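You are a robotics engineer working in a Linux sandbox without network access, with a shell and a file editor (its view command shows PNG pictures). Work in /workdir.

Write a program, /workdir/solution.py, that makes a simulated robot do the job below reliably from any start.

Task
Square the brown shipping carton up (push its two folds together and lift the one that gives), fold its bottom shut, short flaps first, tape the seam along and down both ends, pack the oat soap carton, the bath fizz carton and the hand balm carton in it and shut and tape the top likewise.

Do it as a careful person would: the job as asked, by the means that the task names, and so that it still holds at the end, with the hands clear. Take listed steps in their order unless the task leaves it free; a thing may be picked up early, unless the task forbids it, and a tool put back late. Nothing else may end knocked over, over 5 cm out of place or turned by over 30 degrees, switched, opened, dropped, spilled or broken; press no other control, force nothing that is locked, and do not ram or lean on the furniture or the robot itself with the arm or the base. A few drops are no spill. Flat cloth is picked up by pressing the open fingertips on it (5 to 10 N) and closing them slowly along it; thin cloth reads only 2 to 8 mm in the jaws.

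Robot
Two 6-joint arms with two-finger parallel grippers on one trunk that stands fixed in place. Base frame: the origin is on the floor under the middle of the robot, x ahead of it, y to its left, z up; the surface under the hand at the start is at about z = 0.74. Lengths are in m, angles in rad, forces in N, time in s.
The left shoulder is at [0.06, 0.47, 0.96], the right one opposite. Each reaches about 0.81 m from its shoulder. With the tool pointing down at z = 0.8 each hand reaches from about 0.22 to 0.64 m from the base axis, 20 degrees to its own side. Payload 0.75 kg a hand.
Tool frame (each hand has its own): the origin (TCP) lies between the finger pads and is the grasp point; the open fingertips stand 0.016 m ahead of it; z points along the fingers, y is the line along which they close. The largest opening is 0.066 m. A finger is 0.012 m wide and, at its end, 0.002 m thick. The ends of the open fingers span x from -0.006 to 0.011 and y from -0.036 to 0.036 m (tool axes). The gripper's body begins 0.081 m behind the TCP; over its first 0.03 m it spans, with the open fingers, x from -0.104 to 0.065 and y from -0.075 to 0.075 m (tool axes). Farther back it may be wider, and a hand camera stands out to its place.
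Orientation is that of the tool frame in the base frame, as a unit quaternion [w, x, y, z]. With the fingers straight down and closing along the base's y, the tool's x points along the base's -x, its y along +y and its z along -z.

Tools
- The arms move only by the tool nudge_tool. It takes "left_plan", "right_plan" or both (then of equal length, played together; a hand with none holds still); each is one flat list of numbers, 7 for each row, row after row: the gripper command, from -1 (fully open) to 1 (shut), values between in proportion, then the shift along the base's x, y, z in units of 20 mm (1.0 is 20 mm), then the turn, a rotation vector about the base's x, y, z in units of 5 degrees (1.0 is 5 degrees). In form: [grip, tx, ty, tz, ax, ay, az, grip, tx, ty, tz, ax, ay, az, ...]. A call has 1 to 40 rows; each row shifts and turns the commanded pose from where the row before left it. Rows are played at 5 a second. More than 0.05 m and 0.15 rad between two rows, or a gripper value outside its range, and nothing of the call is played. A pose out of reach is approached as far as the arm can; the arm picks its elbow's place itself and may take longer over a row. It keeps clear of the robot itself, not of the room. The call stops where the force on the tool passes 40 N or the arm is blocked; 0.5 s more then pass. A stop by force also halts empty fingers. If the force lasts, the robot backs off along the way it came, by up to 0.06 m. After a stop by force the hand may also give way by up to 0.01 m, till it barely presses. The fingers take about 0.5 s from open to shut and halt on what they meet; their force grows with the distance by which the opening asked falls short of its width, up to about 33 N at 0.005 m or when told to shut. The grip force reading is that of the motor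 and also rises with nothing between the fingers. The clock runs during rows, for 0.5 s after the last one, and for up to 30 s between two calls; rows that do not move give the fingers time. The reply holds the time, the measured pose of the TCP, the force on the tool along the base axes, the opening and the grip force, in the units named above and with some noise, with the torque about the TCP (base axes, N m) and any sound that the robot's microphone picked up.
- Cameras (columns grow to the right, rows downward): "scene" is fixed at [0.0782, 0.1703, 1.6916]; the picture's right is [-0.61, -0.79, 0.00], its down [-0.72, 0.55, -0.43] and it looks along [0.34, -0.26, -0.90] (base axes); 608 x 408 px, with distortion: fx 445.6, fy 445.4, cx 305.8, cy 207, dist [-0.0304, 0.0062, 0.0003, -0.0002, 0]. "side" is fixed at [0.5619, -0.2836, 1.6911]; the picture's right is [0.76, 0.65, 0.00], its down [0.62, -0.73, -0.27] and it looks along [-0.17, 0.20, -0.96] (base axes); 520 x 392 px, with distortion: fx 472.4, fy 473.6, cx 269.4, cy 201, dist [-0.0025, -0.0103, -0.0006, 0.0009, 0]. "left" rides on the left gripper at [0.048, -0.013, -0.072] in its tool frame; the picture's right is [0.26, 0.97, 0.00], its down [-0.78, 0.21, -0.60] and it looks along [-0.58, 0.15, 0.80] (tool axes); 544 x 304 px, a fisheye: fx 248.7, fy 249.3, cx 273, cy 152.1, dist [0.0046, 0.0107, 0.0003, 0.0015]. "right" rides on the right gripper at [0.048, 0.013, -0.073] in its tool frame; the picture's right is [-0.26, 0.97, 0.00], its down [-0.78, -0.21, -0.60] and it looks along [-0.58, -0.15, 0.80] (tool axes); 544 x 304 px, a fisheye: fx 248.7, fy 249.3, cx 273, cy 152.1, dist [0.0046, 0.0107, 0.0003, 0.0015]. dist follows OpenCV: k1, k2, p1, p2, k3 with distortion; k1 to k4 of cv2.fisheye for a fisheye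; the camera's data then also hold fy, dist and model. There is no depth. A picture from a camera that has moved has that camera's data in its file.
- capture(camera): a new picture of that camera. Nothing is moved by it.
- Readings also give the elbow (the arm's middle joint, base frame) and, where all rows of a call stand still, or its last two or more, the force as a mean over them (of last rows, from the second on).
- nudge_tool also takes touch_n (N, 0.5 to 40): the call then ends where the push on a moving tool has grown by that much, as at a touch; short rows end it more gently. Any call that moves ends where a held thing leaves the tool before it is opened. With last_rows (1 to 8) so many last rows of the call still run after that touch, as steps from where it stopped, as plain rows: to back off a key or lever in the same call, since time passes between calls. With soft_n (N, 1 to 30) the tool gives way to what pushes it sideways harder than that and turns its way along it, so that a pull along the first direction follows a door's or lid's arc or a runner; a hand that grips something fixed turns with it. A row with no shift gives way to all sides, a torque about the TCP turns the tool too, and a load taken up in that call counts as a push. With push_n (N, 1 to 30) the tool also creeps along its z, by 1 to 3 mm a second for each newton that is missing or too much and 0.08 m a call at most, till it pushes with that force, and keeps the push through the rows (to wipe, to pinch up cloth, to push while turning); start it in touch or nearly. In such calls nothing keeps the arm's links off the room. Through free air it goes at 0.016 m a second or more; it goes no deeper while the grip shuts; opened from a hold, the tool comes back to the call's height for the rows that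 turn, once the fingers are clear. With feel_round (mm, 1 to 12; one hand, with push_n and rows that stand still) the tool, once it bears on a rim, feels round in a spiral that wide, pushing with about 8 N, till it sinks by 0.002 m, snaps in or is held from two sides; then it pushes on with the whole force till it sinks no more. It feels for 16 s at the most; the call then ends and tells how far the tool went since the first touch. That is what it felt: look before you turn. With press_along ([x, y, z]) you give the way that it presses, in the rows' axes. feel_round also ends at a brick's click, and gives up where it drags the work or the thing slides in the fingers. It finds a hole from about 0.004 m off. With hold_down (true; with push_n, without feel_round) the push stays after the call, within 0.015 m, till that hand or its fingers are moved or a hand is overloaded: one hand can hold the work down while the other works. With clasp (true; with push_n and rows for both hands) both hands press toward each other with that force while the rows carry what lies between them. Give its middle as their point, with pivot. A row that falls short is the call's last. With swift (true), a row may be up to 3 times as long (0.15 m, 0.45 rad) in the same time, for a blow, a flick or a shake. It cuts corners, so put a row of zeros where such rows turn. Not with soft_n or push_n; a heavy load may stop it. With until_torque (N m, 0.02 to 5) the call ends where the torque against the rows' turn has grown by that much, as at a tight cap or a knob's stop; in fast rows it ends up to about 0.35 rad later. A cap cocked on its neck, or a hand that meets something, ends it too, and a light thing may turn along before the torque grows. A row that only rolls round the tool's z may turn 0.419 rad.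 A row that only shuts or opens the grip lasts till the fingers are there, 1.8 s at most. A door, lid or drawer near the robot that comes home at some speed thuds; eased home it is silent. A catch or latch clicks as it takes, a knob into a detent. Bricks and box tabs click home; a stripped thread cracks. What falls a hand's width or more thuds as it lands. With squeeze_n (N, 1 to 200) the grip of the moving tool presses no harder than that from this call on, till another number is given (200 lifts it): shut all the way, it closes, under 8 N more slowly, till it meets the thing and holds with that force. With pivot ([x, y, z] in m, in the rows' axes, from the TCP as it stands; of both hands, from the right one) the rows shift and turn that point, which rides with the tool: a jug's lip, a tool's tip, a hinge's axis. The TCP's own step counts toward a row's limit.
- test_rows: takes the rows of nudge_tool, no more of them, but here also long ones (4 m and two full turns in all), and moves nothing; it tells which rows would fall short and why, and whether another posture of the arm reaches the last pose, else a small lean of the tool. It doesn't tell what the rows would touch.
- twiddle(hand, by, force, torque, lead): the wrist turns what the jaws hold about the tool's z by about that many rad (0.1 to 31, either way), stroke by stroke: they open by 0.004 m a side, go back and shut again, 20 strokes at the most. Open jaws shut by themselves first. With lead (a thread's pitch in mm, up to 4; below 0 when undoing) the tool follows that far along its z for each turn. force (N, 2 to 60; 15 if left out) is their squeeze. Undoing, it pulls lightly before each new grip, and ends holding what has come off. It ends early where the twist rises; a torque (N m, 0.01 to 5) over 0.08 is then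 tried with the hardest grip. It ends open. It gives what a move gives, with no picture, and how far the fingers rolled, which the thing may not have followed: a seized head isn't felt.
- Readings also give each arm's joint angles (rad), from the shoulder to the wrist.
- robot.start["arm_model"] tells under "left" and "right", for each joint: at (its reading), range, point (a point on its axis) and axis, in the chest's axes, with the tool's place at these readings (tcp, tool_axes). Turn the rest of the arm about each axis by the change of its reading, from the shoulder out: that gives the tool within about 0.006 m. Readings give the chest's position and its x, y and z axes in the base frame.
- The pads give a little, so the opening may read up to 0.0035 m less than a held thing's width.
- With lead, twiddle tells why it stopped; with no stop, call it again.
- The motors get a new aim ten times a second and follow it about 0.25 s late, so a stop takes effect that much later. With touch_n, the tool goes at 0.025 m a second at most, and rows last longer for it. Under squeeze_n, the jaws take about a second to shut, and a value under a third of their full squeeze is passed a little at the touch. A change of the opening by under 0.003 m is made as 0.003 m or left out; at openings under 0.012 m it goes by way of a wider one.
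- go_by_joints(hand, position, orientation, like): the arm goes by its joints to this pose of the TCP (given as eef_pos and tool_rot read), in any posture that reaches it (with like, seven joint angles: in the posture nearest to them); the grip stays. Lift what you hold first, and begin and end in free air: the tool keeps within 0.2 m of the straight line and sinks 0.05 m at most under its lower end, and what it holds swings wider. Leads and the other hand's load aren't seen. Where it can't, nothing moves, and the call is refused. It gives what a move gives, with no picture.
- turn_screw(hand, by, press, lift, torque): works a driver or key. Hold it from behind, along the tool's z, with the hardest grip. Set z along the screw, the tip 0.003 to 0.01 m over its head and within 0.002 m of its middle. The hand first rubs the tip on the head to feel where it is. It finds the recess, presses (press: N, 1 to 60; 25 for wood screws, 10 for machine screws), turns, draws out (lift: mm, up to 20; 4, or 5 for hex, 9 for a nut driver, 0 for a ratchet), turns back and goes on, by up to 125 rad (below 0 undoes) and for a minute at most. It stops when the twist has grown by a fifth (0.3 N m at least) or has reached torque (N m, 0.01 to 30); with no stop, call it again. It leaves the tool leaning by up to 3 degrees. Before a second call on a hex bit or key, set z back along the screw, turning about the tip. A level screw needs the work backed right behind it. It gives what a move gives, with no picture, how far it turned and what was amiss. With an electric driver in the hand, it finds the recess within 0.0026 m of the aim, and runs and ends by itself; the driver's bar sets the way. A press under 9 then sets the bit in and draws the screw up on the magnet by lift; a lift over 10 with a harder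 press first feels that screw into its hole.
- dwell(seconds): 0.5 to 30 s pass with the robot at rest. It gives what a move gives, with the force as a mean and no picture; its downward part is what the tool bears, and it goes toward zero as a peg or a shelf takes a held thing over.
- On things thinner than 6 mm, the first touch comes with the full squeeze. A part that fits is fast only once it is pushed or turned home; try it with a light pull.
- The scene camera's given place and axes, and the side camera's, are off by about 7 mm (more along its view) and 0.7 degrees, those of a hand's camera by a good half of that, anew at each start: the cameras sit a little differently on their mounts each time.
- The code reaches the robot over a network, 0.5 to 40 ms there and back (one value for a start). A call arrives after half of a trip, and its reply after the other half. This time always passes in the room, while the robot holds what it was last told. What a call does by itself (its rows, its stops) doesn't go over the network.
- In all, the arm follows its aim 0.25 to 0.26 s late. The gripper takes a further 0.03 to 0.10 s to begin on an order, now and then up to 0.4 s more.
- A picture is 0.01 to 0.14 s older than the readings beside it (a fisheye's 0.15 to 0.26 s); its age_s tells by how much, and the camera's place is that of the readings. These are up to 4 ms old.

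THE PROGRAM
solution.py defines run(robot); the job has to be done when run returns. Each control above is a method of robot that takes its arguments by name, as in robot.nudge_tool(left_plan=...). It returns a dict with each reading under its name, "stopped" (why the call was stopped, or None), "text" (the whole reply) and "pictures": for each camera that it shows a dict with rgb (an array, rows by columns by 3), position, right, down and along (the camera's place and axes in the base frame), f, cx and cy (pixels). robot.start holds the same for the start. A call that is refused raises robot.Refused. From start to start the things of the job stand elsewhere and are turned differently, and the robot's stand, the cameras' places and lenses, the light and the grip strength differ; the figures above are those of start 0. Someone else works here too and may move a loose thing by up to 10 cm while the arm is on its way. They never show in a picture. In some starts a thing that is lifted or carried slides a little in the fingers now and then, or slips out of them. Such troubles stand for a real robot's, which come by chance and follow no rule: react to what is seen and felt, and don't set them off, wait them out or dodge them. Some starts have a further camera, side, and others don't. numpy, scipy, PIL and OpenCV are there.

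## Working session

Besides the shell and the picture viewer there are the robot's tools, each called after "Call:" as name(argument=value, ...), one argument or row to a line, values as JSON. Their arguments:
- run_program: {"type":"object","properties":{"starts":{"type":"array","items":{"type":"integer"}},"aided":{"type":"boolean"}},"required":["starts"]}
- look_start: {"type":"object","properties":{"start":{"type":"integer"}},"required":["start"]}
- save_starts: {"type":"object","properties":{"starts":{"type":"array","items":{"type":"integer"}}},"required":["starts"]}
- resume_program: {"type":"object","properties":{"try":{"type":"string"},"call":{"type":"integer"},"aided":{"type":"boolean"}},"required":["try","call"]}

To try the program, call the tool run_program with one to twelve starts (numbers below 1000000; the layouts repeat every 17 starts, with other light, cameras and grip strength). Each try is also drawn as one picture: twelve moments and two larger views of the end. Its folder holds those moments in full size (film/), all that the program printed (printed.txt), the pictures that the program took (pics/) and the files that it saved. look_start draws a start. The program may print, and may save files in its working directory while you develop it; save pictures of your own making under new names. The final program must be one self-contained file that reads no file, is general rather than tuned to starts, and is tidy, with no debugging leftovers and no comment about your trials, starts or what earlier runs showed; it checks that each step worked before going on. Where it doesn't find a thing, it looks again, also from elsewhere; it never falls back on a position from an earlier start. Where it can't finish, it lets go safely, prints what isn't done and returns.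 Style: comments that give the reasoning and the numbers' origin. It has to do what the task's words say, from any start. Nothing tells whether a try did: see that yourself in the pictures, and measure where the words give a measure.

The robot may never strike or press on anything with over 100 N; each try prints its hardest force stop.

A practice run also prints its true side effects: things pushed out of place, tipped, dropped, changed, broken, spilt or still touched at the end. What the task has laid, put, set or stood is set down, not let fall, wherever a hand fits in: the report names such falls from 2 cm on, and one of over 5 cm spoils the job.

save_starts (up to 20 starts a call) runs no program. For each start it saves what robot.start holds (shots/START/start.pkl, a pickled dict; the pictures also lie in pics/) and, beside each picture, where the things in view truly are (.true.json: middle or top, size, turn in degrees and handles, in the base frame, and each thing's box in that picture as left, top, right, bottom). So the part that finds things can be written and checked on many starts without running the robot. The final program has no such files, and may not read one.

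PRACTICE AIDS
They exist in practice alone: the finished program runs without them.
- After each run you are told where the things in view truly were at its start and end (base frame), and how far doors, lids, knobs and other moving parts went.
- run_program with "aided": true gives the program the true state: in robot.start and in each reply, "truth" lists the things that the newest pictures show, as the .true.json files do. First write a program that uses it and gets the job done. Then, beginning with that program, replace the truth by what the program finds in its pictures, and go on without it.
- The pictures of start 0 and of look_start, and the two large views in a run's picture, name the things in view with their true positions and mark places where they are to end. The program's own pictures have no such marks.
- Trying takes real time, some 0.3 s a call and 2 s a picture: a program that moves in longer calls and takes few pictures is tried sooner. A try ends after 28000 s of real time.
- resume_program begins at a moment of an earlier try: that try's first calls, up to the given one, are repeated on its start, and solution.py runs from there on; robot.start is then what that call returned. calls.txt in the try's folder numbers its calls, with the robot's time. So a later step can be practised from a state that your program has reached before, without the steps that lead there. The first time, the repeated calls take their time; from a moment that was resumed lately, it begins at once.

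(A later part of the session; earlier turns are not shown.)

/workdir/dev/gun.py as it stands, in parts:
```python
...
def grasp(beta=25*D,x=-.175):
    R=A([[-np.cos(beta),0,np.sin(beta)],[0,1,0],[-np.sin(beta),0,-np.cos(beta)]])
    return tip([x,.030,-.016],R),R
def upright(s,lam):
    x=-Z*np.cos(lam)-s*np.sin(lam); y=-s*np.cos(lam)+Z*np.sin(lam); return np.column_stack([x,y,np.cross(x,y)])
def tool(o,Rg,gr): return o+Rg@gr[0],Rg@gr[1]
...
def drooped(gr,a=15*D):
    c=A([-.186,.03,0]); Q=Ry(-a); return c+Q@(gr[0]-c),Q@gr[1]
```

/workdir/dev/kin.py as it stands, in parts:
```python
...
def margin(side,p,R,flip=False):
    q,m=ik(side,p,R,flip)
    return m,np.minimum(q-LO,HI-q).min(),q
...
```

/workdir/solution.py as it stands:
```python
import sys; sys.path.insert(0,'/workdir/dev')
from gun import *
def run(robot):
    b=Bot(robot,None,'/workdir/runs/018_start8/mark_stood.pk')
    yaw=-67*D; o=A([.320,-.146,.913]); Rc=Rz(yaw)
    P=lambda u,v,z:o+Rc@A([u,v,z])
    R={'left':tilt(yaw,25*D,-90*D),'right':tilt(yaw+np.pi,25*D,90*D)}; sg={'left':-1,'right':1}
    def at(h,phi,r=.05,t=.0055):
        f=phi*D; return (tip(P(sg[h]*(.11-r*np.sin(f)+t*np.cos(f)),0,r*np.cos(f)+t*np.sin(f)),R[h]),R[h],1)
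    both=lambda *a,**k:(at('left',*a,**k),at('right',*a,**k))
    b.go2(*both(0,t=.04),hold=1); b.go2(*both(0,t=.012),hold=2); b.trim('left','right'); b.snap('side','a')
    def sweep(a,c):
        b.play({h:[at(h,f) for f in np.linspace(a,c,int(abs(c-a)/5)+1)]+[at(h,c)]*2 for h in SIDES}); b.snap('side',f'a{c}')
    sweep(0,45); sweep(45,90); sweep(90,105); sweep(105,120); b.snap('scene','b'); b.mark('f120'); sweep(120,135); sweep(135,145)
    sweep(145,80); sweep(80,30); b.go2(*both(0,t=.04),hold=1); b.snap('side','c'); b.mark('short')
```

```bash
cd /workdir; ls dev; wc -l dev/*.py; cat dev/bot.py; cat dev/kin.py
```

```text
__pycache__
bot.py
cal.py
cal8.npy
calT8.npy
chk.py
drv.py
edge.py
fitm.py
fitm2.py
gun.py
kin.py
sfm.py
tcal.py
tg.py
vis.py
  106 dev/bot.py
   68 dev/cal.py
   13 dev/chk.py
   82 dev/drv.py
   76 dev/edge.py
   27 dev/fitm.py
   49 dev/fitm2.py
   11 dev/gun.py
   86 dev/kin.py
   98 dev/sfm.py
   28 dev/tcal.py
   20 dev/tg.py
   17 dev/vis.py
  681 total
from cal import *
import pickle,os
np.set_printoptions(precision=4,suppress=True,linewidth=160)
def tilt(az,t,spin=0): return Rz(az)@Ry(-t)@DOWN@Rz(spin)
def tip(p,R): return A(p,float)-.016*R[:,2]
def G(w): return 1-2*w/.066
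def look_pose(h,eye,target,up=.35,xhint=-X):
    c,M=MOUNT[h]; d=unit(M[:,2]*np.cos(up)-M[:,1]*np.sin(up))
    R=frame_zx(A(target)-A(eye),xhint)@frame_zx(d,X).T
    return A(eye)-R@c,R
class Bot:
    def __init__(s,robot,x=None,resume=None):
        s.robot=robot; s.logf=open('log.txt','a'); s.truth={}; s.n=0; s.verbose=True
        x=np.zeros(30) if x is None else x; s.x={'left':x[:15],'right':x[15:]}
        s.take(robot.start)
        s.raw={h:(A(s.r[h+'_eef_pos']),R_of(s.r[h+'_tool_rot'])) for h in SIDES}
        s.cmd={h:(s.p[h].copy(),s.R[h].copy()) for h in SIDES}
        s.bias={h:np.zeros(6) for h in SIDES}
        s.grip={h:G(min(s.w[h],.066)) for h in SIDES}; s.mem={}
        if resume: s.__dict__.update(pickle.load(open(resume,'rb'))); s.take(robot.start)
    def mark(s,name):
        s.log(f'MARK {name} call {s.n}')
        pickle.dump({k:getattr(s,k) for k in ('raw','cmd','bias','grip','n','truth','mem','x')},open(f'mark_{name}.pk','wb'))
    def log(s,*a): print(*a,file=s.logf); s.logf.flush()
    def take(s,r):
        s.fresh=set()
        for t in r.get('truth') or []: k=t['name'].replace('brown shipping carton','C').strip(); s.truth[k]=t; s.fresh.add(k)
        if 'left_eef_pos' not in r: return
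        s.r=r; s.t=r['time']; s.p={}; s.R={}
        s.F={h:A(r.get(h+'_mean force',r[h+'_wrist_force'])) for h in SIDES}; s.w={h:r[h+'_width'] for h in SIDES}
        s.q={h:np.delete(A(r[h+'_joint angles']),2) for h in SIDES}
        for h in SIDES:
            p,s.R[h]=true_pose(h,s.q[h],A(r[h+'_eef_pos']),R_of(r[h+'_tool_rot']),s.x[h][:6]); s.p[h]=p+s.x[h][12:]
    def state(s,h):
        p,R=s.cmd[h]
        f=lambda v,n:'['+' '.join(f'{a:.{n}f}' for a in v)+']'
        return f"{h[0]}{f(s.p[h],3)} e{f((s.p[h]-p)*1e3,0)}{f(logR(s.R[h]@R.T)/D,0)} F{f(s.F[h],0)} w{s.w[h]*1e3:.0f}"
    def qraw(s,h,p,R,flip=None):
        q,m=ik(h,A(p,float)-s.x[h][12:],R,s.q[h][4]<0 if flip is None else flip); return q-s.x[h][:6],m
    def toraw(s,h,p,R):
        q,m=s.qraw(h,p+s.bias[h][:3],rv(s.bias[h][3:])@R)
        if m<0 or (q<LO).any() or (q>HI).any(): s.bad=(h,round(m,3),q.round(2))
        return fk(h,q)
    def play(s,paths,tag='',**kw):
        n=len(next(iter(paths.values())))
        for i in range(0,n,40):
            part={h:v[i:i+40] for h,v in paths.items()}; plan={}; raws={}; s.bad=None
            for h,v in part.items():
                raws[h]=[s.raw[h]]+[s.toraw(h,p,R) for p,R,g in v]; rows=[]
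                for (p,R),(pp,RR),w in zip(raws[h],raws[h][1:],v): rows+=[float(np.clip(w[2],-1,1)),*map(float,(pp-p)/.02),*map(float,logR(RR@R.T)/(5*D))]
                plan[h+'_plan']=rows
            if s.bad: s.log('LIMIT',s.bad)
            r=s.robot.nudge_tool(**plan,**kw); s.n+=1
            s.take(r); why=r['stopped'] or ''
            for h,v in part.items():
                s.cmd[h]=(v[-1][0].copy(),v[-1][1].copy()); s.grip[h]=v[-1][2]; s.raw[h]=raws[h][-1]
                if why or 'push_n' in kw or 'soft_n' in kw or h+' hand out of reach' in r['text']:
                    s.cmd[h]=(s.p[h].copy(),s.R[h].copy()); s.raw[h]=(A(r[h+'_eef_pos']),R_of(r[h+'_tool_rot'])); s.bias[h]=np.zeros(6)
            extra=[l for l in r['text'].split('\n') if not l.startswith(('left_','right_','chest','time','left joints','right joints','stop'))]
            s.log(f'#{s.n} {tag} t{s.t:.0f}',' | '.join(s.state(h) for h in part),why[11:80].replace('the force on the tool','F'),*extra)
            if why: return r
        return r
    def line(s,h,way,step=.025,turn=6*D,n=None):
        out=[]; p,R=s.cmd[h]; g=s.grip[h]
        for w in way:
            pp=p if w[0] is None else A(w[0],float); RR=R if w[1] is None else w[1]; g=w[2] if len(w)>2 and w[2] is not None else g
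            v=logR(RR@R.T); k=n or max(1,int(np.ceil(max(np.linalg.norm(pp-p)/step,np.linalg.norm(v)/turn))))
            out+=[(p+(pp-p)*j/k,rv(v*j/k)@R,g) for j in range(1,k+1)]; p,R=pp,RR
        return out
    def path(s,h,way,step=.025,turn=6*D,tag='',hold=0,**kw):
        path=s.line(h,way,step,turn); return s.play({h:path+[path[-1]]*hold},tag,**kw)
    def go(s,h,p=None,R=None,g=None,**kw): return s.path(h,[(p,R,g)],**kw)
    def go2(s,L,Rr,step=.025,turn=6*D,tag='',hold=0,**kw):
        n=max(len(s.line('left',[L],step,turn)),len(s.line('right',[Rr],step,turn)))
        P={'left':s.line('left',[L],n=n),'right':s.line('right',[Rr],n=n)}
        return s.play({h:v+[v[-1]]*hold for h,v in P.items()},tag,**kw)
    def trim(s,*hs,n=2,tol=.0012):
        for _ in range(n):
            e={h:np.r_[s.cmd[h][0]-s.p[h],logR(s.cmd[h][1]@s.R[h].T)] for h in hs}
            todo=[h for h in hs if np.linalg.norm(e[h][:3])>tol or np.linalg.norm(e[h][3:])>.012]
            if not todo: break
            for h in todo: s.bias[h]+=e[h]
            s.play({h:[(*s.cmd[h],s.grip[h])]*3 for h in todo},'trim')
    def joints(s,h,p,R,tag='',flip=False):
        q,m=s.qraw(h,p,R,flip); pr,Rr=fk(h,q)
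        if m<0: s.log('LIMIT J',m)
        s.n+=1; r=s.robot.go_by_joints(hand=h,position=[float(x) for x in pr],orientation=quat_of(Rr),like=[float(x) for x in np.insert(q,2,0)])
        s.take(r); s.cmd[h]=(A(p,float),R.copy()); s.raw[h]=(pr,Rr); s.bias[h]=np.zeros(6); s.log(f'#{s.n} J {tag} t{s.t:.0f}',s.state(h),r['stopped'] or '')
        return r
    def dwell(s,t):
        s.take(s.robot.dwell(seconds=t)); s.n+=1
    def snap(s,cam,name=None):
        r=s.robot.capture(camera=cam); s.n+=1; s.take(r); raw=pic=r['pictures'][cam]
        if cam in SIDES: pic=fixed(pic,*cam_pose(cam,s.q[cam],pic,s.x[cam])[:2])
        rec=dict(pic=pic,raw={k:v for k,v in raw.items() if k!='rgb'},truth=r.get('truth'),p=dict(s.p),R=dict(s.R),q=dict(s.q),w=dict(s.w),F=dict(s.F),x=dict(s.x))
        name=name or f'{s.n:03d}'
        pickle.dump(rec,open(f'{name}_{cam}.pkl','wb'))
        s.log(f'#{s.n} snap {cam} {name}',s.carton() if s.verbose else '')
        return pic
    def carton(s):
        o=[]
        for k,t in sorted(s.truth.items()):
            if k not in s.fresh: continue
            if k=='C' or 'gun' in k: o.append(f"{k[-3:]}{t['centre']} y{t['yaw']:.0f} t{t['tilt']:.0f}")
            elif k.startswith('C ') and 'now' in t: o.append(k.split()[1][:1]+k.split()[2][0].upper()+f"{t['now']:.0f}")
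        return ' '.join(o)
import numpy as np
from scipy.spatial.transform import Rotation as Rot
A=np.array
def unit(v):
    v=np.asarray(v,float); return v/np.linalg.norm(v)
def rv(v): return Rot.from_rotvec(np.asarray(v,float)).as_matrix()
def logR(R): return Rot.from_matrix(R).as_rotvec()
def Rz(a): c,s=np.cos(a),np.sin(a); return A([[c,-s,0],[s,c,0],[0,0,1.]])
def Ry(a): c,s=np.cos(a),np.sin(a); return A([[c,0,s],[0,1.,0],[-s,0,c]])
def Rx(a): c,s=np.cos(a),np.sin(a); return A([[1.,0,0],[0,c,-s],[0,s,c]])
def R_of(q): return Rot.from_quat([q[1],q[2],q[3],q[0]]).as_matrix()
def quat_of(R):
    q=Rot.from_matrix(R).as_quat(); return [float(q[3]),float(q[0]),float(q[1]),float(q[2])]
D=np.pi/180
X,Y,Z=np.eye(3)
def frame_zx(z,x):
    z=unit(z); x=np.asarray(x,float); x=unit(x-z*(x@z)); return np.column_stack([x,np.cross(z,x),z])
def frame_zy(z,y):
    z=unit(z); y=np.asarray(y,float); y=unit(y-z*(y@z)); return np.column_stack([np.cross(y,z),y,z])
DOWN=frame_zx(-Z,-X)
SH={'left':A([.06,.47,.96]),'right':A([.06,-.47,.96])}
SG={'left':-1,'right':1}
LO=A([-3.054,-1.815,0.035,-3.054,-1.8326,-3.054]); HI=A([3.054,1.2217,3.1067,3.054,2.199,3.054])
UP=np.hypot(.3,.0595); UA=np.arctan2(.0595,.3)
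def fk(side,q,full=False):
    s=SG[side]
    R1=Rz(s*q[0])@Ry(q[1]); e=SH[side]+R1@A([.0595,0,.3])
    R2=R1@Ry(q[2]); w=e+R2[:,2]*.3
    R3=R2@Rz(s*q[3]); R4=R3@Ry(q[4]); R=R4@Rz(s*q[5]); p=w+R[:,2]*.2
    if full: return p,R,e,w,R1,R2,R3,R4
    return p,R
def ik(side,p,R,flip=False):
    """returns q (6), reach margin"""
    s=SG[side]; w=p-.2*R[:,2]-SH[side]
    a=np.arctan2(w[1],w[0]); r=np.hypot(w[0],w[1]); d=np.hypot(r,w[2])
    c=(d*d-UP*UP-.09)/(2*UP*.3)
    g=np.arccos(np.clip(c,-1,1))
    q2=g+UA
    q1=np.arctan2(r,w[2])-np.arctan2(.3*np.sin(g),UP+.3*np.cos(g))-UA
    M=(Rz(a)@Ry(q1+q2)).T@R
    b=np.arccos(np.clip(M[2,2],-1,1)); a4=np.arctan2(M[1,2],M[0,2]); a6=np.arctan2(M[2,1],-M[2,0])
    if flip:
        b=-b; a4=(a4+2*np.pi)%(2*np.pi)-np.pi; a6=(a6+2*np.pi)%(2*np.pi)-np.pi
    return A([s*a,q1,q2,s*a4,b,s*a6]),UP+.3-d
def margin(side,p,R,flip=False):
    q,m=ik(side,p,R,flip)
    return m,np.minimum(q-LO,HI-q).min(),q
def jac(side,q):
    p,R,e,w,R1,R2,R3,R4=fk(side,q,True); s=SG[side]
    ax=[s*Z,R1[:,1],R1[:,1],s*R2[:,2],R3[:,1],s*R[:,2]]; pt=[SH[side],SH[side],e,e,w,w]
    return np.vstack([A([np.cross(a,p-o) for a,o in zip(ax,pt)]).T,A(ax).T])
CAM={'left':(A([.048,-.013,-.072]),A([[.26,.97,0],[-.78,.21,-.6],[-.58,.15,.8]]).T),
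     'right':(A([.048,.013,-.073]),A([[-.26,.97,0],[-.78,-.21,-.6],[-.58,-.15,.8]]).T)}
def project(pic,P):
    P=np.asarray(P,float); sh=P.shape[:-1]; P=P.reshape(-1,3)-pic['position']
    x,y,z=P@pic['right'],P@pic['down'],P@pic['along']; k=pic['dist']
    if pic['model']=='fisheye':
        r=np.hypot(x,y)+1e-12; t=np.arctan2(r,z); t2=t*t
        td=t*(1+t2*(k[0]+t2*(k[1]+t2*(k[2]+t2*k[3])))); u,v=x/r*td,y/r*td
    else:
        z=np.maximum(z,1e-3); x,y=x/z,y/z; r2=np.minimum(x*x+y*y,2.); g=1+r2*(k[0]+r2*(k[1]+r2*k[4]))
        u=x*g+2*k[2]*x*y+k[3]*(r2+2*x*x); v=y*g+k[2]*(r2+2*y*y)+2*k[3]*x*y
    return np.stack([pic['f']*u+pic['cx'],pic['fy']*v+pic['cy']],-1).reshape(sh+(2,))
def rays(pic,uv):
    uv=np.asarray(uv,float); sh=uv.shape[:-1]; uv=uv.reshape(-1,2)
    u,v=(uv[:,0]-pic['cx'])/pic['f'],(uv[:,1]-pic['cy'])/pic['fy']; k=pic['dist']
    if pic['model']=='fisheye':
        td=np.hypot(u,v)+1e-12; t=td.copy()
        for _ in range(8):
            t2=t*t; t=td/(1+t2*(k[0]+t2*(k[1]+t2*(k[2]+t2*k[3]))))
        x,y,z=u/td*np.sin(t),v/td*np.sin(t),np.cos(t)
    else:
        x,y=u.copy(),v.copy()
        for _ in range(8):
            r2=x*x+y*y; g=1+r2*(k[0]+r2*(k[1]+r2*k[4]))
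            x,y=(u-2*k[2]*x*y-k[3]*(r2+2*x*x))/g,(v-k[2]*(r2+2*y*y)-2*k[3]*x*y)/g
        z=np.ones_like(x)
    d=np.outer(x,pic['right'])+np.outer(y,pic['down'])+np.outer(z,pic['along'])
    return (d/np.linalg.norm(d,axis=1,keepdims=True)).reshape(sh+(3,))
def on_plane(pic,uv,z):
    d=rays(pic,uv); return pic['position']+d*((z-pic['position'][2])/d[...,2])[...,None]
def loadpic(path):
    import json,cv2
    p=json.load(open(path[:-4]+'.json'))
    for k in ['position','right','down','along','dist']: p[k]=A(p[k])
    p['rgb']=cv2.imread(path)[...,::-1].copy(); return p
```

Call:
resume_program(
  try="018_start8",
  call=68,
  aided=true,
)

```text
start 8: the program ran to its end; ended at 124 s after 23 calls; force stops 0; side effects: none; picture: runs/020_start8/film.png
truly, at the start (base frame, m): brown shipping carton middle [0.401, -0.083, 0.742], turned -76.0 degrees; oat soap carton middle [0.41, 0.243, 0.764], turned -52.0 degrees; brown shipping carton inside top [0.358, -0.094, 0.818], turned -76.0 degrees; bath fizz carton middle [0.484, 0.281, 0.768], turned -52.0 degrees; hand balm carton middle [0.545, 0.334, 0.765], turned -52.0 degrees; green work board middle [0.48, 0.284, 0.744], turned -52.0 degrees; brown shipping carton left bottom flap middle [0.31, -0.069, 0.748], turned to 0.0 degrees (shut 90.0, open 0.0); brown shipping carton front bottom flap middle [0.315, -0.104, 0.742], turned to 0.0 degrees (shut 90.0, open 0.0); brown shipping carton left wall middle [0.392, -0.049, 0.748], turned to 2.0 degrees (shut 90.0, open 0.0); brown shipping carton left top flap middle [0.475, -0.028, 0.748], turned to 0.0 degrees (shut 90.0, open 0.0); brown shipping carton back bottom flap middle [0.351, -0.25, 0.751], turned to 0.0 degrees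 (shut 90.0, open 0.0); brown shipping carton front top flap middle [0.487, -0.062, 0.742], turned to 0.0 degrees (shut 90.0, open 0.0); brown shipping carton back wall middle [0.437, -0.228, 0.751], turned to 178.0 degrees (shut 90.0, open 0.0); brown shipping carton right bottom flap middle [0.363, -0.283, 0.744], turned to -0.0 degrees (shut 90.0, open 0.0); brown shipping carton right wall middle [0.446, -0.263, 0.744], turned to 2.0 degrees (shut 90.0, open 0.0); brown shipping carton back top flap middle [0.523, -0.207, 0.751], turned to 0.0 degrees (shut 90.0, open 0.0)
truly, at the end (base frame, m): brown shipping carton middle [0.246, -0.17, 0.866], turned -67.0 degrees; oat soap carton middle [0.41, 0.243, 0.764], turned -52.0 degrees; brown shipping carton inside top [0.317, -0.14, 0.911], turned -67.0 degrees; bath fizz carton middle [0.484, 0.281, 0.768], turned -52.0 degrees; hand balm carton middle [0.545, 0.334, 0.765], turned -52.0 degrees; brown shipping carton left bottom flap middle [0.288, -0.073, 0.924], turned to 73.4 degrees (shut 90.0, open 0.0); brown shipping carton right bottom flap middle [0.348, -0.212, 0.927], turned to 69.6 degrees (shut 90.0, open 0.0); brown shipping carton left wall middle [0.275, -0.038, 0.866], turned to 88.8 degrees (shut 90.0, open 0.0); brown shipping carton right wall middle [0.361, -0.245, 0.866], turned to 88.8 degrees (shut 90.0, open 0.0); brown shipping carton front bottom flap middle [0.246, -0.17, 0.955], turned to -0.6 degrees (shut 90.0, open 0.0); brown shipping carton back bottom flap middle [0.389, -0.113, 0.955], turned to -0.2 degrees (shut 90.0, open 0.0); brown shipping carton left top flap middle [0.275, -0.038, 0.782], turned to 0.0 degrees (shut 90.0, open 0.0); brown shipping carton right top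 flap middle [0.361, -0.245, 0.782], turned to -0.0 degrees (shut 90.0, open 0.0); brown shipping carton back wall middle [0.389, -0.113, 0.866], turned to 91.2 degrees (shut 90.0, open 0.0); brown shipping carton front top flap middle [0.247, -0.17, 0.778], turned to 1.3 degrees (shut 90.0, open 0.0); brown shipping carton back top flap middle [0.389, -0.114, 0.778], turned to 1.2 degrees (shut 90.0, open 0.0)
truly, parts that move: brown shipping carton left bottom flap turns from 90 (shut) to 0 (open) degrees: 0 at the start, 0 to 131.7 on the way, 73.4 at the end; brown shipping carton front bottom flap turns from 90 (shut) to 0 (open) degrees: 0 at the start, -0.6 to 0.8 on the way, -0.6 at the end; brown shipping carton left wall turns from 90 (shut) to 0 (open) degrees: 2 at the start, 2 to 89.2 on the way, 88.8 at the end; brown shipping carton left top flap turns from 90 (shut) to 0 (open) degrees: 0 at the start, 0 to 0 on the way, 0 at the end; brown shipping carton back bottom flap turns from 90 (shut) to 0 (open) degrees: 0 at the start, -0.2 to 0.1 on the way, -0.2 at the end; brown shipping carton front top flap turns from 90 (shut) to 0 (open) degrees: 0 at the start, 0 to 1.4 on the way, 1.3 at the end; brown shipping carton back wall turns from 90 (shut) to 0 (open) degrees: 178 at the start, 90.8 to 178 on the way, 91.2 at the end; brown shipping carton right bottom flap turns from 90 (shut) to 0 (open) degrees: -0 at the start, -0 to 128.8 on the way, 69.6 at the end
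```

```bash
cd /workdir; ./st 2>/dev/null | cut -c1-200; ls runs | tail -3; ls runs/020_start8
```

```text
#19  t101 l[0.260 -0.001 0.975] e[2 0 -3][0 -1 1] F[-1 2 -1] w0 | r[0.383 -0.290 0.978] e[2 0 0][-0 0 -0] F[3 1 -0] w0 
#20  t102 l[0.272 -0.027 0.975] e[2 0 -3][0 -1 1] F[-1 3 -1] w0 | r[0.372 -0.264 0.977] e[2 0 -1][-1 0 -0] F[3 1 0] w0 
#22 snap side a C[0.248, -0.173, 0.866] y-67 t90 bB0 bT1 bW93 fB1 lB0 lT0 lW87 rB-0 rT-0 rW87
#23  t106 l[0.285 -0.067 0.968] e[-2 0 1][0 -0 -0] F[-3 7 2] w0 | r[0.361 -0.236 0.973] e[8 -11 6][-0 -1 -1] F[3 -4 2] w0 
#24 snap side a45 C[0.249, -0.172, 0.866] y-66 t90 bB0 bT1 bW93 fB1 fT1 lB38 lT0 lW87 rB28 rT-0 rW87
#25  t109 l[0.292 -0.086 0.940] e[-2 -2 7][-0 -0 -0] F[-1 3 4] w0 | r[0.351 -0.212 0.944] e[5 -4 11][0 -1 -1] F[2 -2 5] w0 
#26 snap side a90 C[0.249, -0.172, 0.866] y-66 t90 bB-0 bT1 bW93 fB-1 fT1 lB77 lT0 lW87 rB73 rT-0 rW87
#27  t111 l[0.293 -0.088 0.930] e[-1 -4 10][-1 -1 -0] F[-0 -0 5] w0 | r[0.350 -0.209 0.931] e[4 -2 11][1 -1 -1] F[2 -1 5] w0 
#28 snap side a105 C[0.249, -0.172, 0.866] y-66 t90 bB-0 bT1 bW92 fB-1 fT1 lB89 lT0 lW88 rB88 rT-0 rW88
#29  t113 l[0.292 -0.086 0.915] e[0 -5 8][-1 -0 -0] F[1 -3 4] w0 | r[0.348 -0.210 0.917] e[0 1 10][1 -1 -0] F[1 0 4] w0 
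#30 snap side a120 C[0.248, -0.172, 0.866] y-67 t90 bB-0 bT1 bW92 fB-1 lB107 lT0 lW88 rB104 rT-0 rW88
#31 snap scene b C[0.248, -0.172, 0.866] y-67 t90 bB-0 bT1 bW92 fB-1 fT1 lB107 lT0 lW88 rB104 rT-0 rW88
MARK f120 call 31
#32  t114 l[0.290 -0.079 0.896] e[-0 -4 0][-0 -0 -0] F[1 -3 3] w0 | r[0.349 -0.213 0.906] e[-1 4 10][1 -1 0] F[1 1 4] w0 
#33 snap side a135 C[0.248, -0.172, 0.866] y-67 t90 bB-0 bT1 bW92 fB-1 fT1 lB130 lT0 lW88 rB117 rT-0 rW88
#34  t116 l[0.287 -0.076 0.895] e[-0 -7 5][-1 -0 -1] F[2 -7 6] w0 | r[0.349 -0.216 0.900] e[-4 7 10][1 -1 0] F[-0 2 3] w0 
#35 snap side a145 C[0.246, -0.17, 0.867] y-67 t90 bB-0 bT1 bW92 fB-1 fT1 lB132 lT0 lW88 rB129 rT-0 rW88
#36  t120 l[0.292 -0.084 0.930] e[-1 -1 -12][1 0 -0] F[-0 -0 -1] w0 | r[0.342 -0.209 0.937] e[-5 -0 -5][-0 0 -0] F[-0 0 -1] w0 
#37 snap side a80 C[0.246, -0.17, 0.866] y-67 t90 bB-0 bT1 bW91 fB-1 fT1 lB90 lT0 lW89 rB81 rT-0 rW89
#38  t123 l[0.282 -0.060 0.962] e[-0 -3 -12][1 0 -0] F[2 -5 0] w0 | r[0.353 -0.235 0.969] e[-4 0 -5][-0 1 -0] F[-0 0 -2] w0 
#39 snap side a30 C[0.246, -0.17, 0.866] y-67 t90 bB-0 bT1 bW91 fB-1 fT1 lB73 lT0 lW89 rB70 rT-0 rW89
#40  t124 l[0.259 -0.005 0.971] e[-0 -3 -7][1 0 -0] F[1 -4 -0] w0 | r[0.378 -0.290 0.975] e[-4 1 -2][0 1 -0] F[-1 -0 -2] w0 
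#41 snap side c C[0.246, -0.17, 0.866] y-67 t90 bB-0 bT1 bW91 fB-1 fT1 lB73 lT0 lW89 rB70 rT-0 rW89
MARK short call 41
018_start8
019_start8
020_start8
a105_side.pkl
a120_side.pkl
a135_side.pkl
a145_side.pkl
a30_side.pkl
a45_side.pkl
a80_side.pkl
a90_side.pkl
a_side.pkl
b_scene.pkl
c_side.pkl
calls.txt
film
film.png
log.txt
mark_f120.pk
mark_short.pk
pics
printed.txt
solution.py
```

View /workdir/runs/020_start8/film.png

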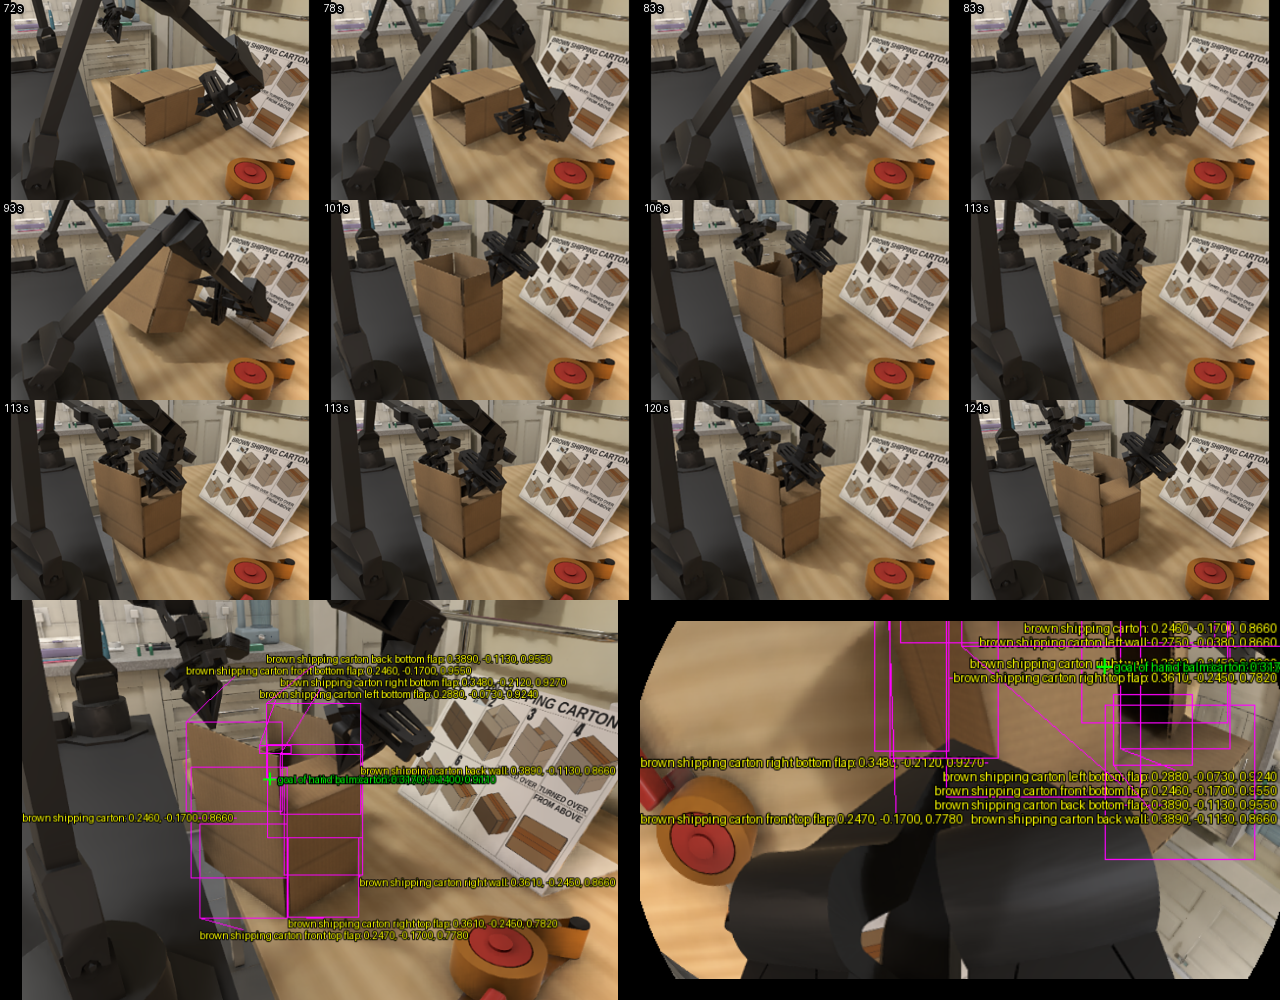

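```bash
cd /workdir
cat dev/gun.py; cat dev/cal.py; cat dev/edge.py; cat dev/vis.py; cat st lg; cat runs/015_start8/solution.py; cat runs/016_start8/solution.py; tail -2 runs/020_start8/calls.txt
```

```text
from bot import *
def grasp(beta=25*D,x=-.175):
    R=A([[-np.cos(beta),0,np.sin(beta)],[0,1,0],[-np.sin(beta),0,-np.cos(beta)]])
    return tip([x,.030,-.016],R),R
def upright(s,lam):
    x=-Z*np.cos(lam)-s*np.sin(lam); y=-s*np.cos(lam)+Z*np.sin(lam); return np.column_stack([x,y,np.cross(x,y)])
def tool(o,Rg,gr): return o+Rg@gr[0],Rg@gr[1]
def gun_at(b,gr):
    Rg=b.R['right']@gr[1].T; return b.p['right']-Rg@gr[0],Rg
def drooped(gr,a=15*D):
    c=A([-.186,.03,0]); Q=Ry(-a); return c+Q@(gr[0]-c),Q@gr[1]
from kin import *
import cv2, scipy.sparse as sp
SIDES=('left','right')
MOUNT={'left':(A([.0478,-.0127,-.0732]),rv([-.543,-.418,1.264])),'right':(A([.0484,.0130,-.0725]),rv([-.447,-.583,1.760]))}
def skew(v):
    S=np.zeros(v.shape[:-1]+(3,3)); S[...,0,1]=-v[...,2];S[...,0,2]=v[...,1];S[...,1,0]=v[...,2];S[...,1,2]=-v[...,0];S[...,2,0]=-v[...,1];S[...,2,1]=v[...,0]; return S
def true_pose(h,q,p,R,off):
    p0,R0=fk(h,q); p1,R1=fk(h,q+off); return p+p1-p0,R1@R0.T@R
def cam_pose(h,q,pic,x):
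    """true camera place and axes; x = 6 joint offsets, mount shift, mount turn"""
    M=np.column_stack([pic['right'],pic['down'],pic['along']]); u,_,v=np.linalg.svd(M); M=u@v
    R=M@MOUNT[h][1].T; p=pic['position']-R@MOUNT[h][0]
    p,R=true_pose(h,q,p,R,x[:6]); p=p+x[12:15]
    return p+R@(MOUNT[h][0]+x[6:9]),R@rv(x[9:12])@MOUNT[h][1],p,R
def fixed(pic,c,M):
    return dict(pic,position=c,right=M[:,0],down=M[:,1],along=M[:,2])
def features(views):
    sift=cv2.SIFT_create(contrastThreshold=.015,enable_precise_upscale=True)
    for h in SIDES:
        own=[v for v in views if v['cam']==h]
        if not own: continue
        lit=np.percentile([v['pic']['rgb'].max(-1) for v in own],80,axis=0)>95
        mask=cv2.erode(lit.astype(np.uint8),np.ones((9,9),np.uint8))
        for v in own:
            k,d=sift.detectAndCompute(cv2.cvtColor(v['pic']['rgb'],cv2.COLOR_RGB2GRAY),mask)
            v['d']=np.sqrt(d/d.sum(1,keepdims=True))
            v['b']=rays(fixed(v['pic'],np.zeros(3),np.eye(3)),A([p.pt for p in k]))
def match(a,b,gate,ratio):
    da,db=a['b']@a['Rc'].T,b['b']@b['Rc'].T; t=unit(b['c']-a['c'])
    na=np.cross(t,da); na/=np.linalg.norm(na,axis=1,keepdims=True)
    ok=(np.abs(na@db.T)<gate)&(np.cross(na,t)@db.T>0)&((da@t)[:,None]>(db@t)[None]-gate)
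    Dm=np.sqrt(np.maximum(2-2*np.where(ok,a['d']@b['d'].T,0),0))
    o=np.argpartition(Dm,1,axis=1)[:,:2]; r=np.arange(len(o)); d1,d2=Dm[r,o[:,0]],Dm[r,o[:,1]]
    g=(d1<ratio*d2)&(d1<.42)&(Dm.argmin(0)[o[:,0]]==r)
    return r[g],o[g,0]
def calibrate(views,x0=None,verbose=False):
    features(views)
    x=np.zeros(30) if x0 is None else x0.copy()
    prior=np.tile(np.r_[[1.2*D]*3,[3*D]*3,[.002,.002,.003],[.3*D]*3,[.004]*3],2)
    sl={'left':slice(0,15),'right':slice(15,30)}
    def place():
        for v in views:
            h=v['cam']; v['c'],v['Rc'],p,R=cam_pose(h,v['q'][h],v['pic'],x[sl[h]])
            J=jac(h,v['q'][h]+x[sl[h]][:6]); J[:3]+=np.cross(J[3:].T,v['c']-p).T
            G=np.zeros((6,30)); G[:,sl[h]]=np.hstack([J,np.kron(np.eye(2),R),np.eye(6,3)]); v['G']=G
    for gate,ratio,scales in ((.2,.72,[.06,.04,.03,.02,.012,.008,.005,.004]),(.02,.75,[.008,.005,.003,.003]),(.008,.8,[.003,.002,.002,.002])):
        place(); I=[];Jx=[];Ba=[];Bb=[]
        for i,a in enumerate(views):
            for j,b in enumerate(views[:i]):
                if np.linalg.norm(a['c']-b['c'])<.03: continue
                ia,ib=match(a,b,gate,ratio)
                if len(ia)>=5: I+=[i]*len(ia); Jx+=[j]*len(ia); Ba.append(a['b'][ia]); Bb.append(b['b'][ib])
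        I,Jx,Ba,Bb=A(I),A(Jx),np.vstack(Ba),np.vstack(Bb)
        for sc in scales:
            place(); C=A([v['c'] for v in views]); Rc=A([v['Rc'] for v in views]); G=A([v['G'] for v in views])
            a=np.einsum('nij,nj->ni',Rc[I],Ba); b=np.einsum('nij,nj->ni',Rc[Jx],Bb); t=C[Jx]-C[I]
            ta,tb=np.cross(t,a),np.cross(t,b); n=np.sqrt((ta**2).sum(1)+(tb**2).sum(1)); ab=np.cross(a,b)
            e=(t*ab).sum(1)/n
            dn_t=(np.cross(a,ta)+np.cross(b,tb))/n[:,None]; dn_a=np.cross(a,np.cross(ta,t))/n[:,None]; dn_b=np.cross(b,np.cross(tb,t))/n[:,None]
            de_t=(ab-e[:,None]*dn_t)/n[:,None]; de_a=(np.cross(a,-tb)-e[:,None]*dn_a)/n[:,None]; de_b=(np.cross(b,ta)-e[:,None]*dn_b)/n[:,None]
            Jm=np.einsum('ni,nij->nj',np.hstack([-de_t,de_a]),G[I])+np.einsum('ni,nij->nj',np.hstack([de_t,de_b]),G[Jx])
            w=1/(1+(e/sc)**2)**2/(3*sc)**2
            H=Jm.T@(Jm*w[:,None])+np.diag(prior**-2)
            x-=np.linalg.solve(H,Jm.T@(w*e)+x/prior**2)
        if verbose: print(len(e),np.median(np.abs(e)),(np.abs(e)<.003).mean())
    return x,np.linalg.inv(H),(np.abs(e)<.003).sum()
def show(x):
    for y in (x[:15],x[15:]): print(' off',(y[:6]/D).round(2),'mount',(y[6:9]*1e3).round(1),(y[9:12]/D).round(2),'base',(y[12:]*1e3).round(1))
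from kin import *
import cv2
from scipy.ndimage import map_coordinates
def prep(pic):
    """log colours, lightly smoothed; a mask of what is neither finger nor the lens's black rim"""
    if 'lab' in pic: return pic
    rgb=pic['rgb'].astype(np.float32); g=np.log(cv2.GaussianBlur(rgb,(0,0),.8)+12)
    pic['lab']=np.dstack([g.mean(2),2.5*(g[...,0]-g[...,2]),3*(g[...,0]+g[...,2]-2*g[...,1])/2]).astype(np.float32)
    if 'free' not in pic: pic['free']=np.ones(rgb.shape[:2],np.uint8)
    return pic
def hidden(eye,P,quads,eps=.003):
    """quads: (n,3,3) corner, side, side"""
    if len(quads)==0: return np.zeros(len(P),bool)
    Q=A(quads); o,a,b=Q[:,0],Q[:,1],Q[:,2]; n=np.cross(a,b); d=P-eye; L=np.linalg.norm(d,axis=1)
    den=d@n.T; t=((o-eye)*n).sum(1)/np.where(np.abs(den)<1e-12,1e-12,den)
    H=eye+t[...,None]*d[:,None]-o; nn=(n*n).sum(1)
    s=(H*np.cross(b,n)).sum(2)/nn; r=(H*np.cross(n,a)).sum(2)/nn
    la,lb=np.linalg.norm(a,axis=1),np.linalg.norm(b,axis=1); m=.0008
    return ((t>0)&((1-t)*L[:,None]>eps)&(s*la>m)&((1-s)*la>m)&(r*lb>m)&((1-r)*lb>m)).any(1)
def box_model(c,R,size):
    h=A(size)/2; V=lambda *s:c+R@(h*s); E=[];Q=[]
    for a in (-1,1):
        for b in (-1,1): E+=[(V(-1,a,b),V(1,a,b)),(V(a,-1,b),V(a,1,b)),(V(a,b,-1),V(a,b,1))]
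        Q+=[(V(a,-1,-1),R[:,1]*size[1],R[:,2]*size[2]),(V(-1,a,-1),R[:,0]*size[0],R[:,2]*size[2]),(V(-1,-1,a),R[:,0]*size[0],R[:,1]*size[1])]
    return A(E),Q
def samples(E,counts):
    k=np.repeat(np.arange(len(E)),counts); f=np.concatenate([.06+.88*(np.arange(n)+.5)/n for n in counts])[:,None]
    d=E[k,1]-E[k,0]; return E[k,0]+d*f,d/np.linalg.norm(d,axis=1,keepdims=True),k
def profile(pic,P,T,reach):
    uv=project(pic,P); t=project(pic,P+T*1e-3)-uv; L=np.linalg.norm(t,axis=1); t/=L[:,None]+1e-9; n=t[:,::-1]*[1,-1]
    s=np.arange(-reach-1,reach+1.01,.5); acc=0; ok=1
    for a in (-2.,0,2.):
        m=(uv[:,None]+n[:,None]*s[None,:,None]+a*t[:,None]).astype(np.float32)
        acc=acc+cv2.remap(pic['lab'],m[...,0],m[...,1],cv2.INTER_LINEAR)/3
        ok=ok*cv2.remap(pic['free'],m[...,0],m[...,1],cv2.INTER_NEAREST)
    g=np.linalg.norm(acc[:,4:]-acc[:,:-4],axis=2)*(ok[:,4:]*ok[:,:-4])
    return uv,n,s[2:-2],g,ok[:,len(s)//2]>0,L
def fit(model,x0,sd,pics,reaches=(12,8,5,3,2.5),gap=.008,floor=.04):
    x=A(x0,float); sd=A(sd,float); free=np.flatnonzero(sd>0)
    for reach in reaches:
        E,Q=model(x); counts=np.maximum(2,(np.linalg.norm(E[:,1]-E[:,0],axis=1)/gap).astype(int))
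        P,T,k=samples(E,counts); dP=[]
        for i in free:
            y=x.copy(); y[i]+=sd[i]*.01; dP.append((samples(model(y)[0],counts)[0]-P)/.01)
        Js=[];Gs=[];Ks=[]
        for pic in pics:
            prep(pic); vis=~hidden(pic['position'],P,Q)&((P-pic['position'])@pic['along']>.02)
            if vis.sum()<3: continue
            uv,n,s,g,ok,L=profile(pic,P[vis],T[vis],reach); ok&=L>.15
            J=np.stack([((project(pic,P[vis]+d[vis]*.01)-uv)*n).sum(1)/.01 for d in dP],1)
            Js.append(J[ok]);Gs.append(g[ok]);Ks.append(k[vis][ok])
        if not Js: return x,0,0,None
        J,G,K=np.vstack(Js),np.vstack(Gs),np.concatenate(Ks)
        peak=np.zeros_like(G); peak[:,1:-1]=(G[:,1:-1]>=G[:,:-2])&(G[:,1:-1]>G[:,2:])&(G[:,:-2]>0)&(G[:,2:]>0)
        W=peak*np.clip((G-floor)/(G+.1),0,1); sub=np.zeros_like(G)
        sub[:,1:-1]=.25*(G[:,:-2]-G[:,2:])/np.minimum(G[:,:-2]-2*G[:,1:-1]+G[:,2:],-1e-6); S=s+np.clip(sub,-.25,.25)
        dx=np.zeros(len(free)); z=(x-A(x0))[free]/sd[free]
        for sg in np.geomspace(reach*.6,max(.8,reach*.2),6):
            w=W*np.exp(-.5*((S-(J@dx)[:,None])/sg)**2); tot=w.sum(1); tgt=(w*S).sum(1)/(tot+1e-9); w=tot/(tot+.15)/(sg*sg*4)
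            H=J.T@(J*w[:,None])+np.eye(len(free)); dx=np.linalg.solve(H,J.T@(w*tgt)-z)
        x[free]+=dx*sd[free]
    hit=(W*np.exp(-.5*((S-(J@dx)[:,None])/1.2)**2)).max(1)
    out=np.zeros(len(x)); out[free]=np.sqrt(np.diag(np.linalg.inv(H)))*sd[free]
    return x,float((hit>.15).mean()) if len(hit) else 0.,len(hit),out
def draw(pic,EQ,scale=1.7,im=None,col=(0,0,255)):
    if im is None: im=cv2.resize(pic['rgb'][...,::-1],None,fx=scale,fy=scale,interpolation=cv2.INTER_CUBIC)
    E,Q=EQ; P,T,k=samples(E,np.maximum(2,(np.linalg.norm(E[:,1]-E[:,0],axis=1)/.005).astype(int)))
    P=P[~hidden(pic['position'],P,Q)&((P-pic['position'])@pic['along']>.02)]
    if len(P):
      for u in project(pic,P): cv2.circle(im,tuple(int(round(c*16)) for c in (u+.5)*scale-.5),12,col,-1,cv2.LINE_AA,4)
    return im
def sheet(ims,cols,name='/workdir/v/m.png'):
    H=max(i.shape[0] for i in ims);W=max(i.shape[1] for i in ims)
    ims=[cv2.copyMakeBorder(i,0,H-i.shape[0],0,W-i.shape[1],0) for i in ims]
    while len(ims)%cols: ims.append(np.zeros_like(ims[0]))
    cv2.imwrite(name,np.vstack([np.hstack(ims[i:i+cols]) for i in range(0,len(ims),cols)]))
from edge import *
import pickle,glob,os
def rundir(r):
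    if r=='last': return sorted(glob.glob('/workdir/runs/*'))[-1]
    return glob.glob(f'/workdir/runs/{int(r):03d}_*')[0]
def rec(r,name): return pickle.load(open(f'{rundir(r)}/{name}.pkl','rb'))
def plane(pic,o,ea,eb,ra,rb,px=.0006,grid=.02,gain=1):
    """picture on the plane o+a*ea+b*eb; a to the right, b up"""
    a=np.arange(ra[0],ra[1],px); b=np.arange(rb[1],rb[0],-px)
    P=o+a[None,:,None]*ea+b[:,None,None]*eb; uv=project(pic,P).astype(np.float32)
    im=cv2.remap(pic['rgb'][...,::-1].copy(),uv[...,0],uv[...,1],cv2.INTER_CUBIC)
    if gain!=1: im=(255*(im/255.)**(1/gain)).astype(np.uint8)
    for g in np.arange(np.ceil(ra[0]/grid),ra[1]/grid)*grid:
        x=int(round((g-ra[0])/px)); cv2.putText(im,f'{g*1e3:.0f}',(x-10,12),0,.35,(0,255,255),1)
        for k in np.arange(np.ceil(rb[0]/grid),rb[1]/grid)*grid: cv2.drawMarker(im,(x,int(round((rb[1]-k)/px))),(0,255,0),0,4)
    for k in np.arange(np.ceil(rb[0]/grid),rb[1]/grid)*grid: cv2.putText(im,f'{k*1e3:.0f}',(0,int((rb[1]-k)/px)+4),0,.35,(0,255,255),1)
    return im
#!/bin/bash
# compact log: drop the gun state
W=${W:-170} /workdir/lg | sed 's/ gun\[.*//' | grep -v ' trim '
#!/bin/bash
d=$(ls -d /workdir/runs/* | sort | tail -1); cut -c1-${W:-200} $d/log.txt | ${1:-cat}
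import sys; sys.path.insert(0,'/workdir/dev')
from gun import *
def run(robot):
    b=Bot(robot,np.load('/workdir/dev/calT8.npy'))
    gr=grasp(); Rg=Rz(25.5*D); o=A([.464,-.5,.768])+Rz(25*D)@A([.1487,-.0523,0])
    def gunlog():
        t=b.truth['red tape gun']; oo,RR=gun_at(b,gr); b.log('  gun',t['centre'],t['yaw'],t['tilt'],t.get('handles'),'pred',oo+RR@A([-.1487,.0523,0]),oo+RR@A([-.242,.035,0]))
    p,R=tool(o,Rg,gr)
    b.go('left',[.3,.3,1.05],DOWN,-1)
    b.go('right',p-.12*R[:,2]+.05*Z,R,G(.05)); b.go('right',p-.05*R[:,2],hold=2); b.trim('right'); b.snap('right','a')
    b.go('right',p,step=.012,hold=2); b.trim('right'); b.snap('right','b'); b.dwell(1); b.log(b.F['right'])
    b.go('right',g=1,hold=4); b.log(b.r['right_grasp_force']); b.snap('right','c'); gunlog()
    b.mark('grip')
    b.go('right',p+.08*Z,step=.008,hold=3); b.snap('right','d'); b.snap('scene','d'); gunlog()
    s=Rz(150*D)@X
    b.go('right',p+A([0,0,.2]),step=.015,hold=1)
    b.go('right',*tool(A([.45,-.2,.85]),upright(s,10*D),gr),step=.015,turn=4*D,hold=3); b.trim('right'); b.snap('right','e'); b.snap('scene','e'); gunlog()
    b.mark('up')
import sys; sys.path.insert(0,'/workdir/dev')
from gun import *
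def run(robot):
    b=Bot(robot,None,'/workdir/runs/015_start8/mark_up.pk')
    gr=drooped(grasp())
    def gunlog():
        t=b.truth['red tape gun']; oo,RR=gun_at(b,gr); b.log('  nose',oo,'err c',(A(t['centre'])-(oo+RR@A([-.1487,.0523,0])))*1e3,'h',(A(t['handles'][0])-(oo+RR@A([-.242,.035,0])))*1e3,t['tilt'],[k for k in b.truth if 'ape' in k or 'trip' in k])
    gunlog()
    yaw=-76*D; o=A([.401,-.083,.74]); eu=Rz(yaw)@X; ev=Rz(yaw)@Y
    P=lambda u,v,z:o+u*eu+v*ev+z*Z
    RL=tilt(yaw,40*D)
    b.go('left',tip(P(0,0,.06),RL),RL,-1); b.go('left',tip(P(0,0,0),RL),step=.004,touch_n=4); b.go('left',b.cmd['left'][0]-.003*Z,hold=1)
    s=Rz(165*D)@X; a=P(.18,.08,.012+.012); Rg=upright(s,15*D)
    b.go('right',*tool(a+.03*Z,Rg,gr),step=.015,hold=2); b.trim('right'); b.snap('left','a'); gunlog()
    b.go('right',*tool(a-.015*Z,Rg,gr),step=.003,touch_n=4); b.snap('left','b'); gunlog()
    b.mark('touch')
    p0=b.cmd['right'][0]-.003*Z
    for k in range(1,6):
        b.go('right',p0+s*.03*k,step=.006,hold=1); b.snap('left',f'c{k}'); gunlog()
    b.snap('scene','c')
    b.mark('laid')
90 124.3 s nudge_tool
91 124.3 s capture
```

```bash
cd /workdir; cat > dev/col.py <<'E'
from gun import *
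from scipy.spatial import cKDTree
def shell(lo,hi,gap=.014):
    ax=[np.linspace(a,b,max(2,int(np.ceil((b-a)/gap))+1)) for a,b in zip(lo,hi)]
    P=np.stack(np.meshgrid(*ax,indexing='ij'),-1).reshape(-1,3)
    return P[((np.abs(P-A(lo))<1e-9)|(np.abs(P-A(hi))<1e-9)).any(1)]
BODY=np.vstack([shell(A(a)/1e3,A(b)/1e3) for a,b in [([-35,-75,-102],[30,75,-81]),([30,0,-98],[65,28,-62]),([-42,-25,-135],[20,25,-100]),([-122,-28,-138],[-40,28,-98]),([-30,-36,-215],[30,36,-135])]])
def fingers(w,z0=.016):
    P=[]
    for z in np.arange(z0,-.082,-.009):
        k=min(1,(.016-z)/.054); hx=.006+.022*k if z>-.04 else .024; t=.002+.024*k
        P+=[(x,s*(w/2+y),z) for s in (-1,1) for x in (-hx,0,hx) for y in (0,t)]
    return A(P)
def hand(h,p,R,w=0,z0=.016,arm=True,flip=False):
    P=np.vstack([BODY*[1,SG[h],1],fingers(w,z0)])@R.T+p
    if arm:
        q,m=ik(h,p,R,flip); _,_,e,wr,R1,R2,*_=fk(h,q,True)
        ring=A([[.028*np.cos(a),.028*np.sin(a),0] for a in np.arange(8)*np.pi/4])@R2.T
        P=np.vstack([P]+[e+(wr-e)*f+ring for f in np.linspace(0,1,16)])
    return P
def sdf(P,box):
    c,R,s=box; d=np.abs((P-c)@R)-A(s)/2
    return np.linalg.norm(np.maximum(d,0),axis=1)+np.minimum(d.max(1),0)
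def gap(P,boxes): return min(sdf(P,b).min() for b in boxes)
def between(P,Q): return cKDTree(P).query(Q)[0].min()
I3=np.eye(3)
TABLE=(A([.6,0,.64]),I3,[.9,2,.2]); PLAT=(A([-.017,0,.64]),I3,[.4,1.3,.4])
def gunpts():
    c=lambda x,y,r,hz:A([(x+r*np.cos(a),y+r*np.sin(a),z) for a in np.arange(0,6.28,.012/r) for z in np.linspace(-hz,hz,5)])
    return np.vstack([c(0,0,.012,.028),c(-.1047,.0586,.054,.028),shell([-.292,.0205,-.014],[-.164,.0395,.014]),shell([-.16,-.005,-.028],[-.012,.026,-.024])])
GUN=gunpts()
E
cat > dev/opt1.py <<'E'
from col import *
def gunpath(c,az,top,lam1=50):
    s=Rz(az)@X; P=lambda a,z:A([c[0],c[1],top+z])+s*a
    return [(P(-.122,-.05),0),(P(-.122,.012),0),(P(0,.012),20),(P(.122,.012),lam1),(P(.122,-.05),lam1),(P(.122,-.05),25),(P(.16,-.05),lam1)],s
def score(c,az,gr):
    rm=jm=b5=9; cl=9
    for top in (.917,.85):
        way,s=gunpath(c,az,top)
        for o,l in way:
            p,R=tool(o,upright(s,l*D),gr); m,j,q=margin('right',p,R); rm=min(rm,m); jm=min(jm,j); b5=min(b5,q[4])
    return rm,jm/D,b5/D
gr=drooped(grasp())
for c in [(.33,-.1),(.33,-.15),(.33,-.2),(.33,-.25),(.38,-.1),(.38,-.15),(.38,-.2),(.38,-.25)]:
    print(c,' | '.join('%d: %3.0f %2.0f %2.0f'%(az,*(A(score(c,az*D,gr))*[1e3,1,1])) for az in (90,105,120,135,150,165,180)))
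E
cd dev; python3 opt1.py
```

```text
(0.33, -0.1) 90: -162 -4 50 | 105: -102 -4 29 | 120: -31 -3 11 | 135:  51 20 16 | 150: 140  8 26 | 165: 102 24 17 | 180:  55  1  7
(0.33, -0.15) 90: -114 -4 45 | 105: -53 -3 22 | 120:  18 -1  9 | 135:  98 29 21 | 150: 163  0 23 | 165: 118 32 19 | 180:  73 13  5
(0.33, -0.2) 90: -65 -3 39 | 105:  -4  3 15 | 120:  66 17 15 | 135: 145 23 29 | 150: 173 -2 21 | 165: 129 27 24 | 180:  87 15  8
(0.33, -0.25) 90: -17 -3 30 | 105:  44 -0 13 | 120: 115 35 24 | 135: 191 14 32 | 150: 177 17 21 | 165: 135 18 26 | 180:  95  9 21
(0.38, -0.1) 90: -172 -4 43 | 105: -106 -4 23 | 120: -29 -3 10 | 135:  58 23 20 | 150: 111 -5 21 | 165:  64 21 18 | 180:  16 30  3
(0.38, -0.15) 90: -124 -4 37 | 105: -57 -3 16 | 120:  20  7 11 | 135: 106 20 24 | 150: 125 -4 19 | 165:  78 16 16 | 180:  33 21  8
(0.38, -0.2) 90: -76 -3 30 | 105:  -8  2 10 | 120:  69 23 16 | 135: 154 13 28 | 150: 134 17 18 | 165:  89  5 13 | 180:  45 12 17
(0.38, -0.25) 90: -29 -3 21 | 105:  40  5 11 | 120: 117 30 24 | 135: 182  1 24 | 150: 138 35 20 | 165:  94  4 10 | 180:  53  5 31
```

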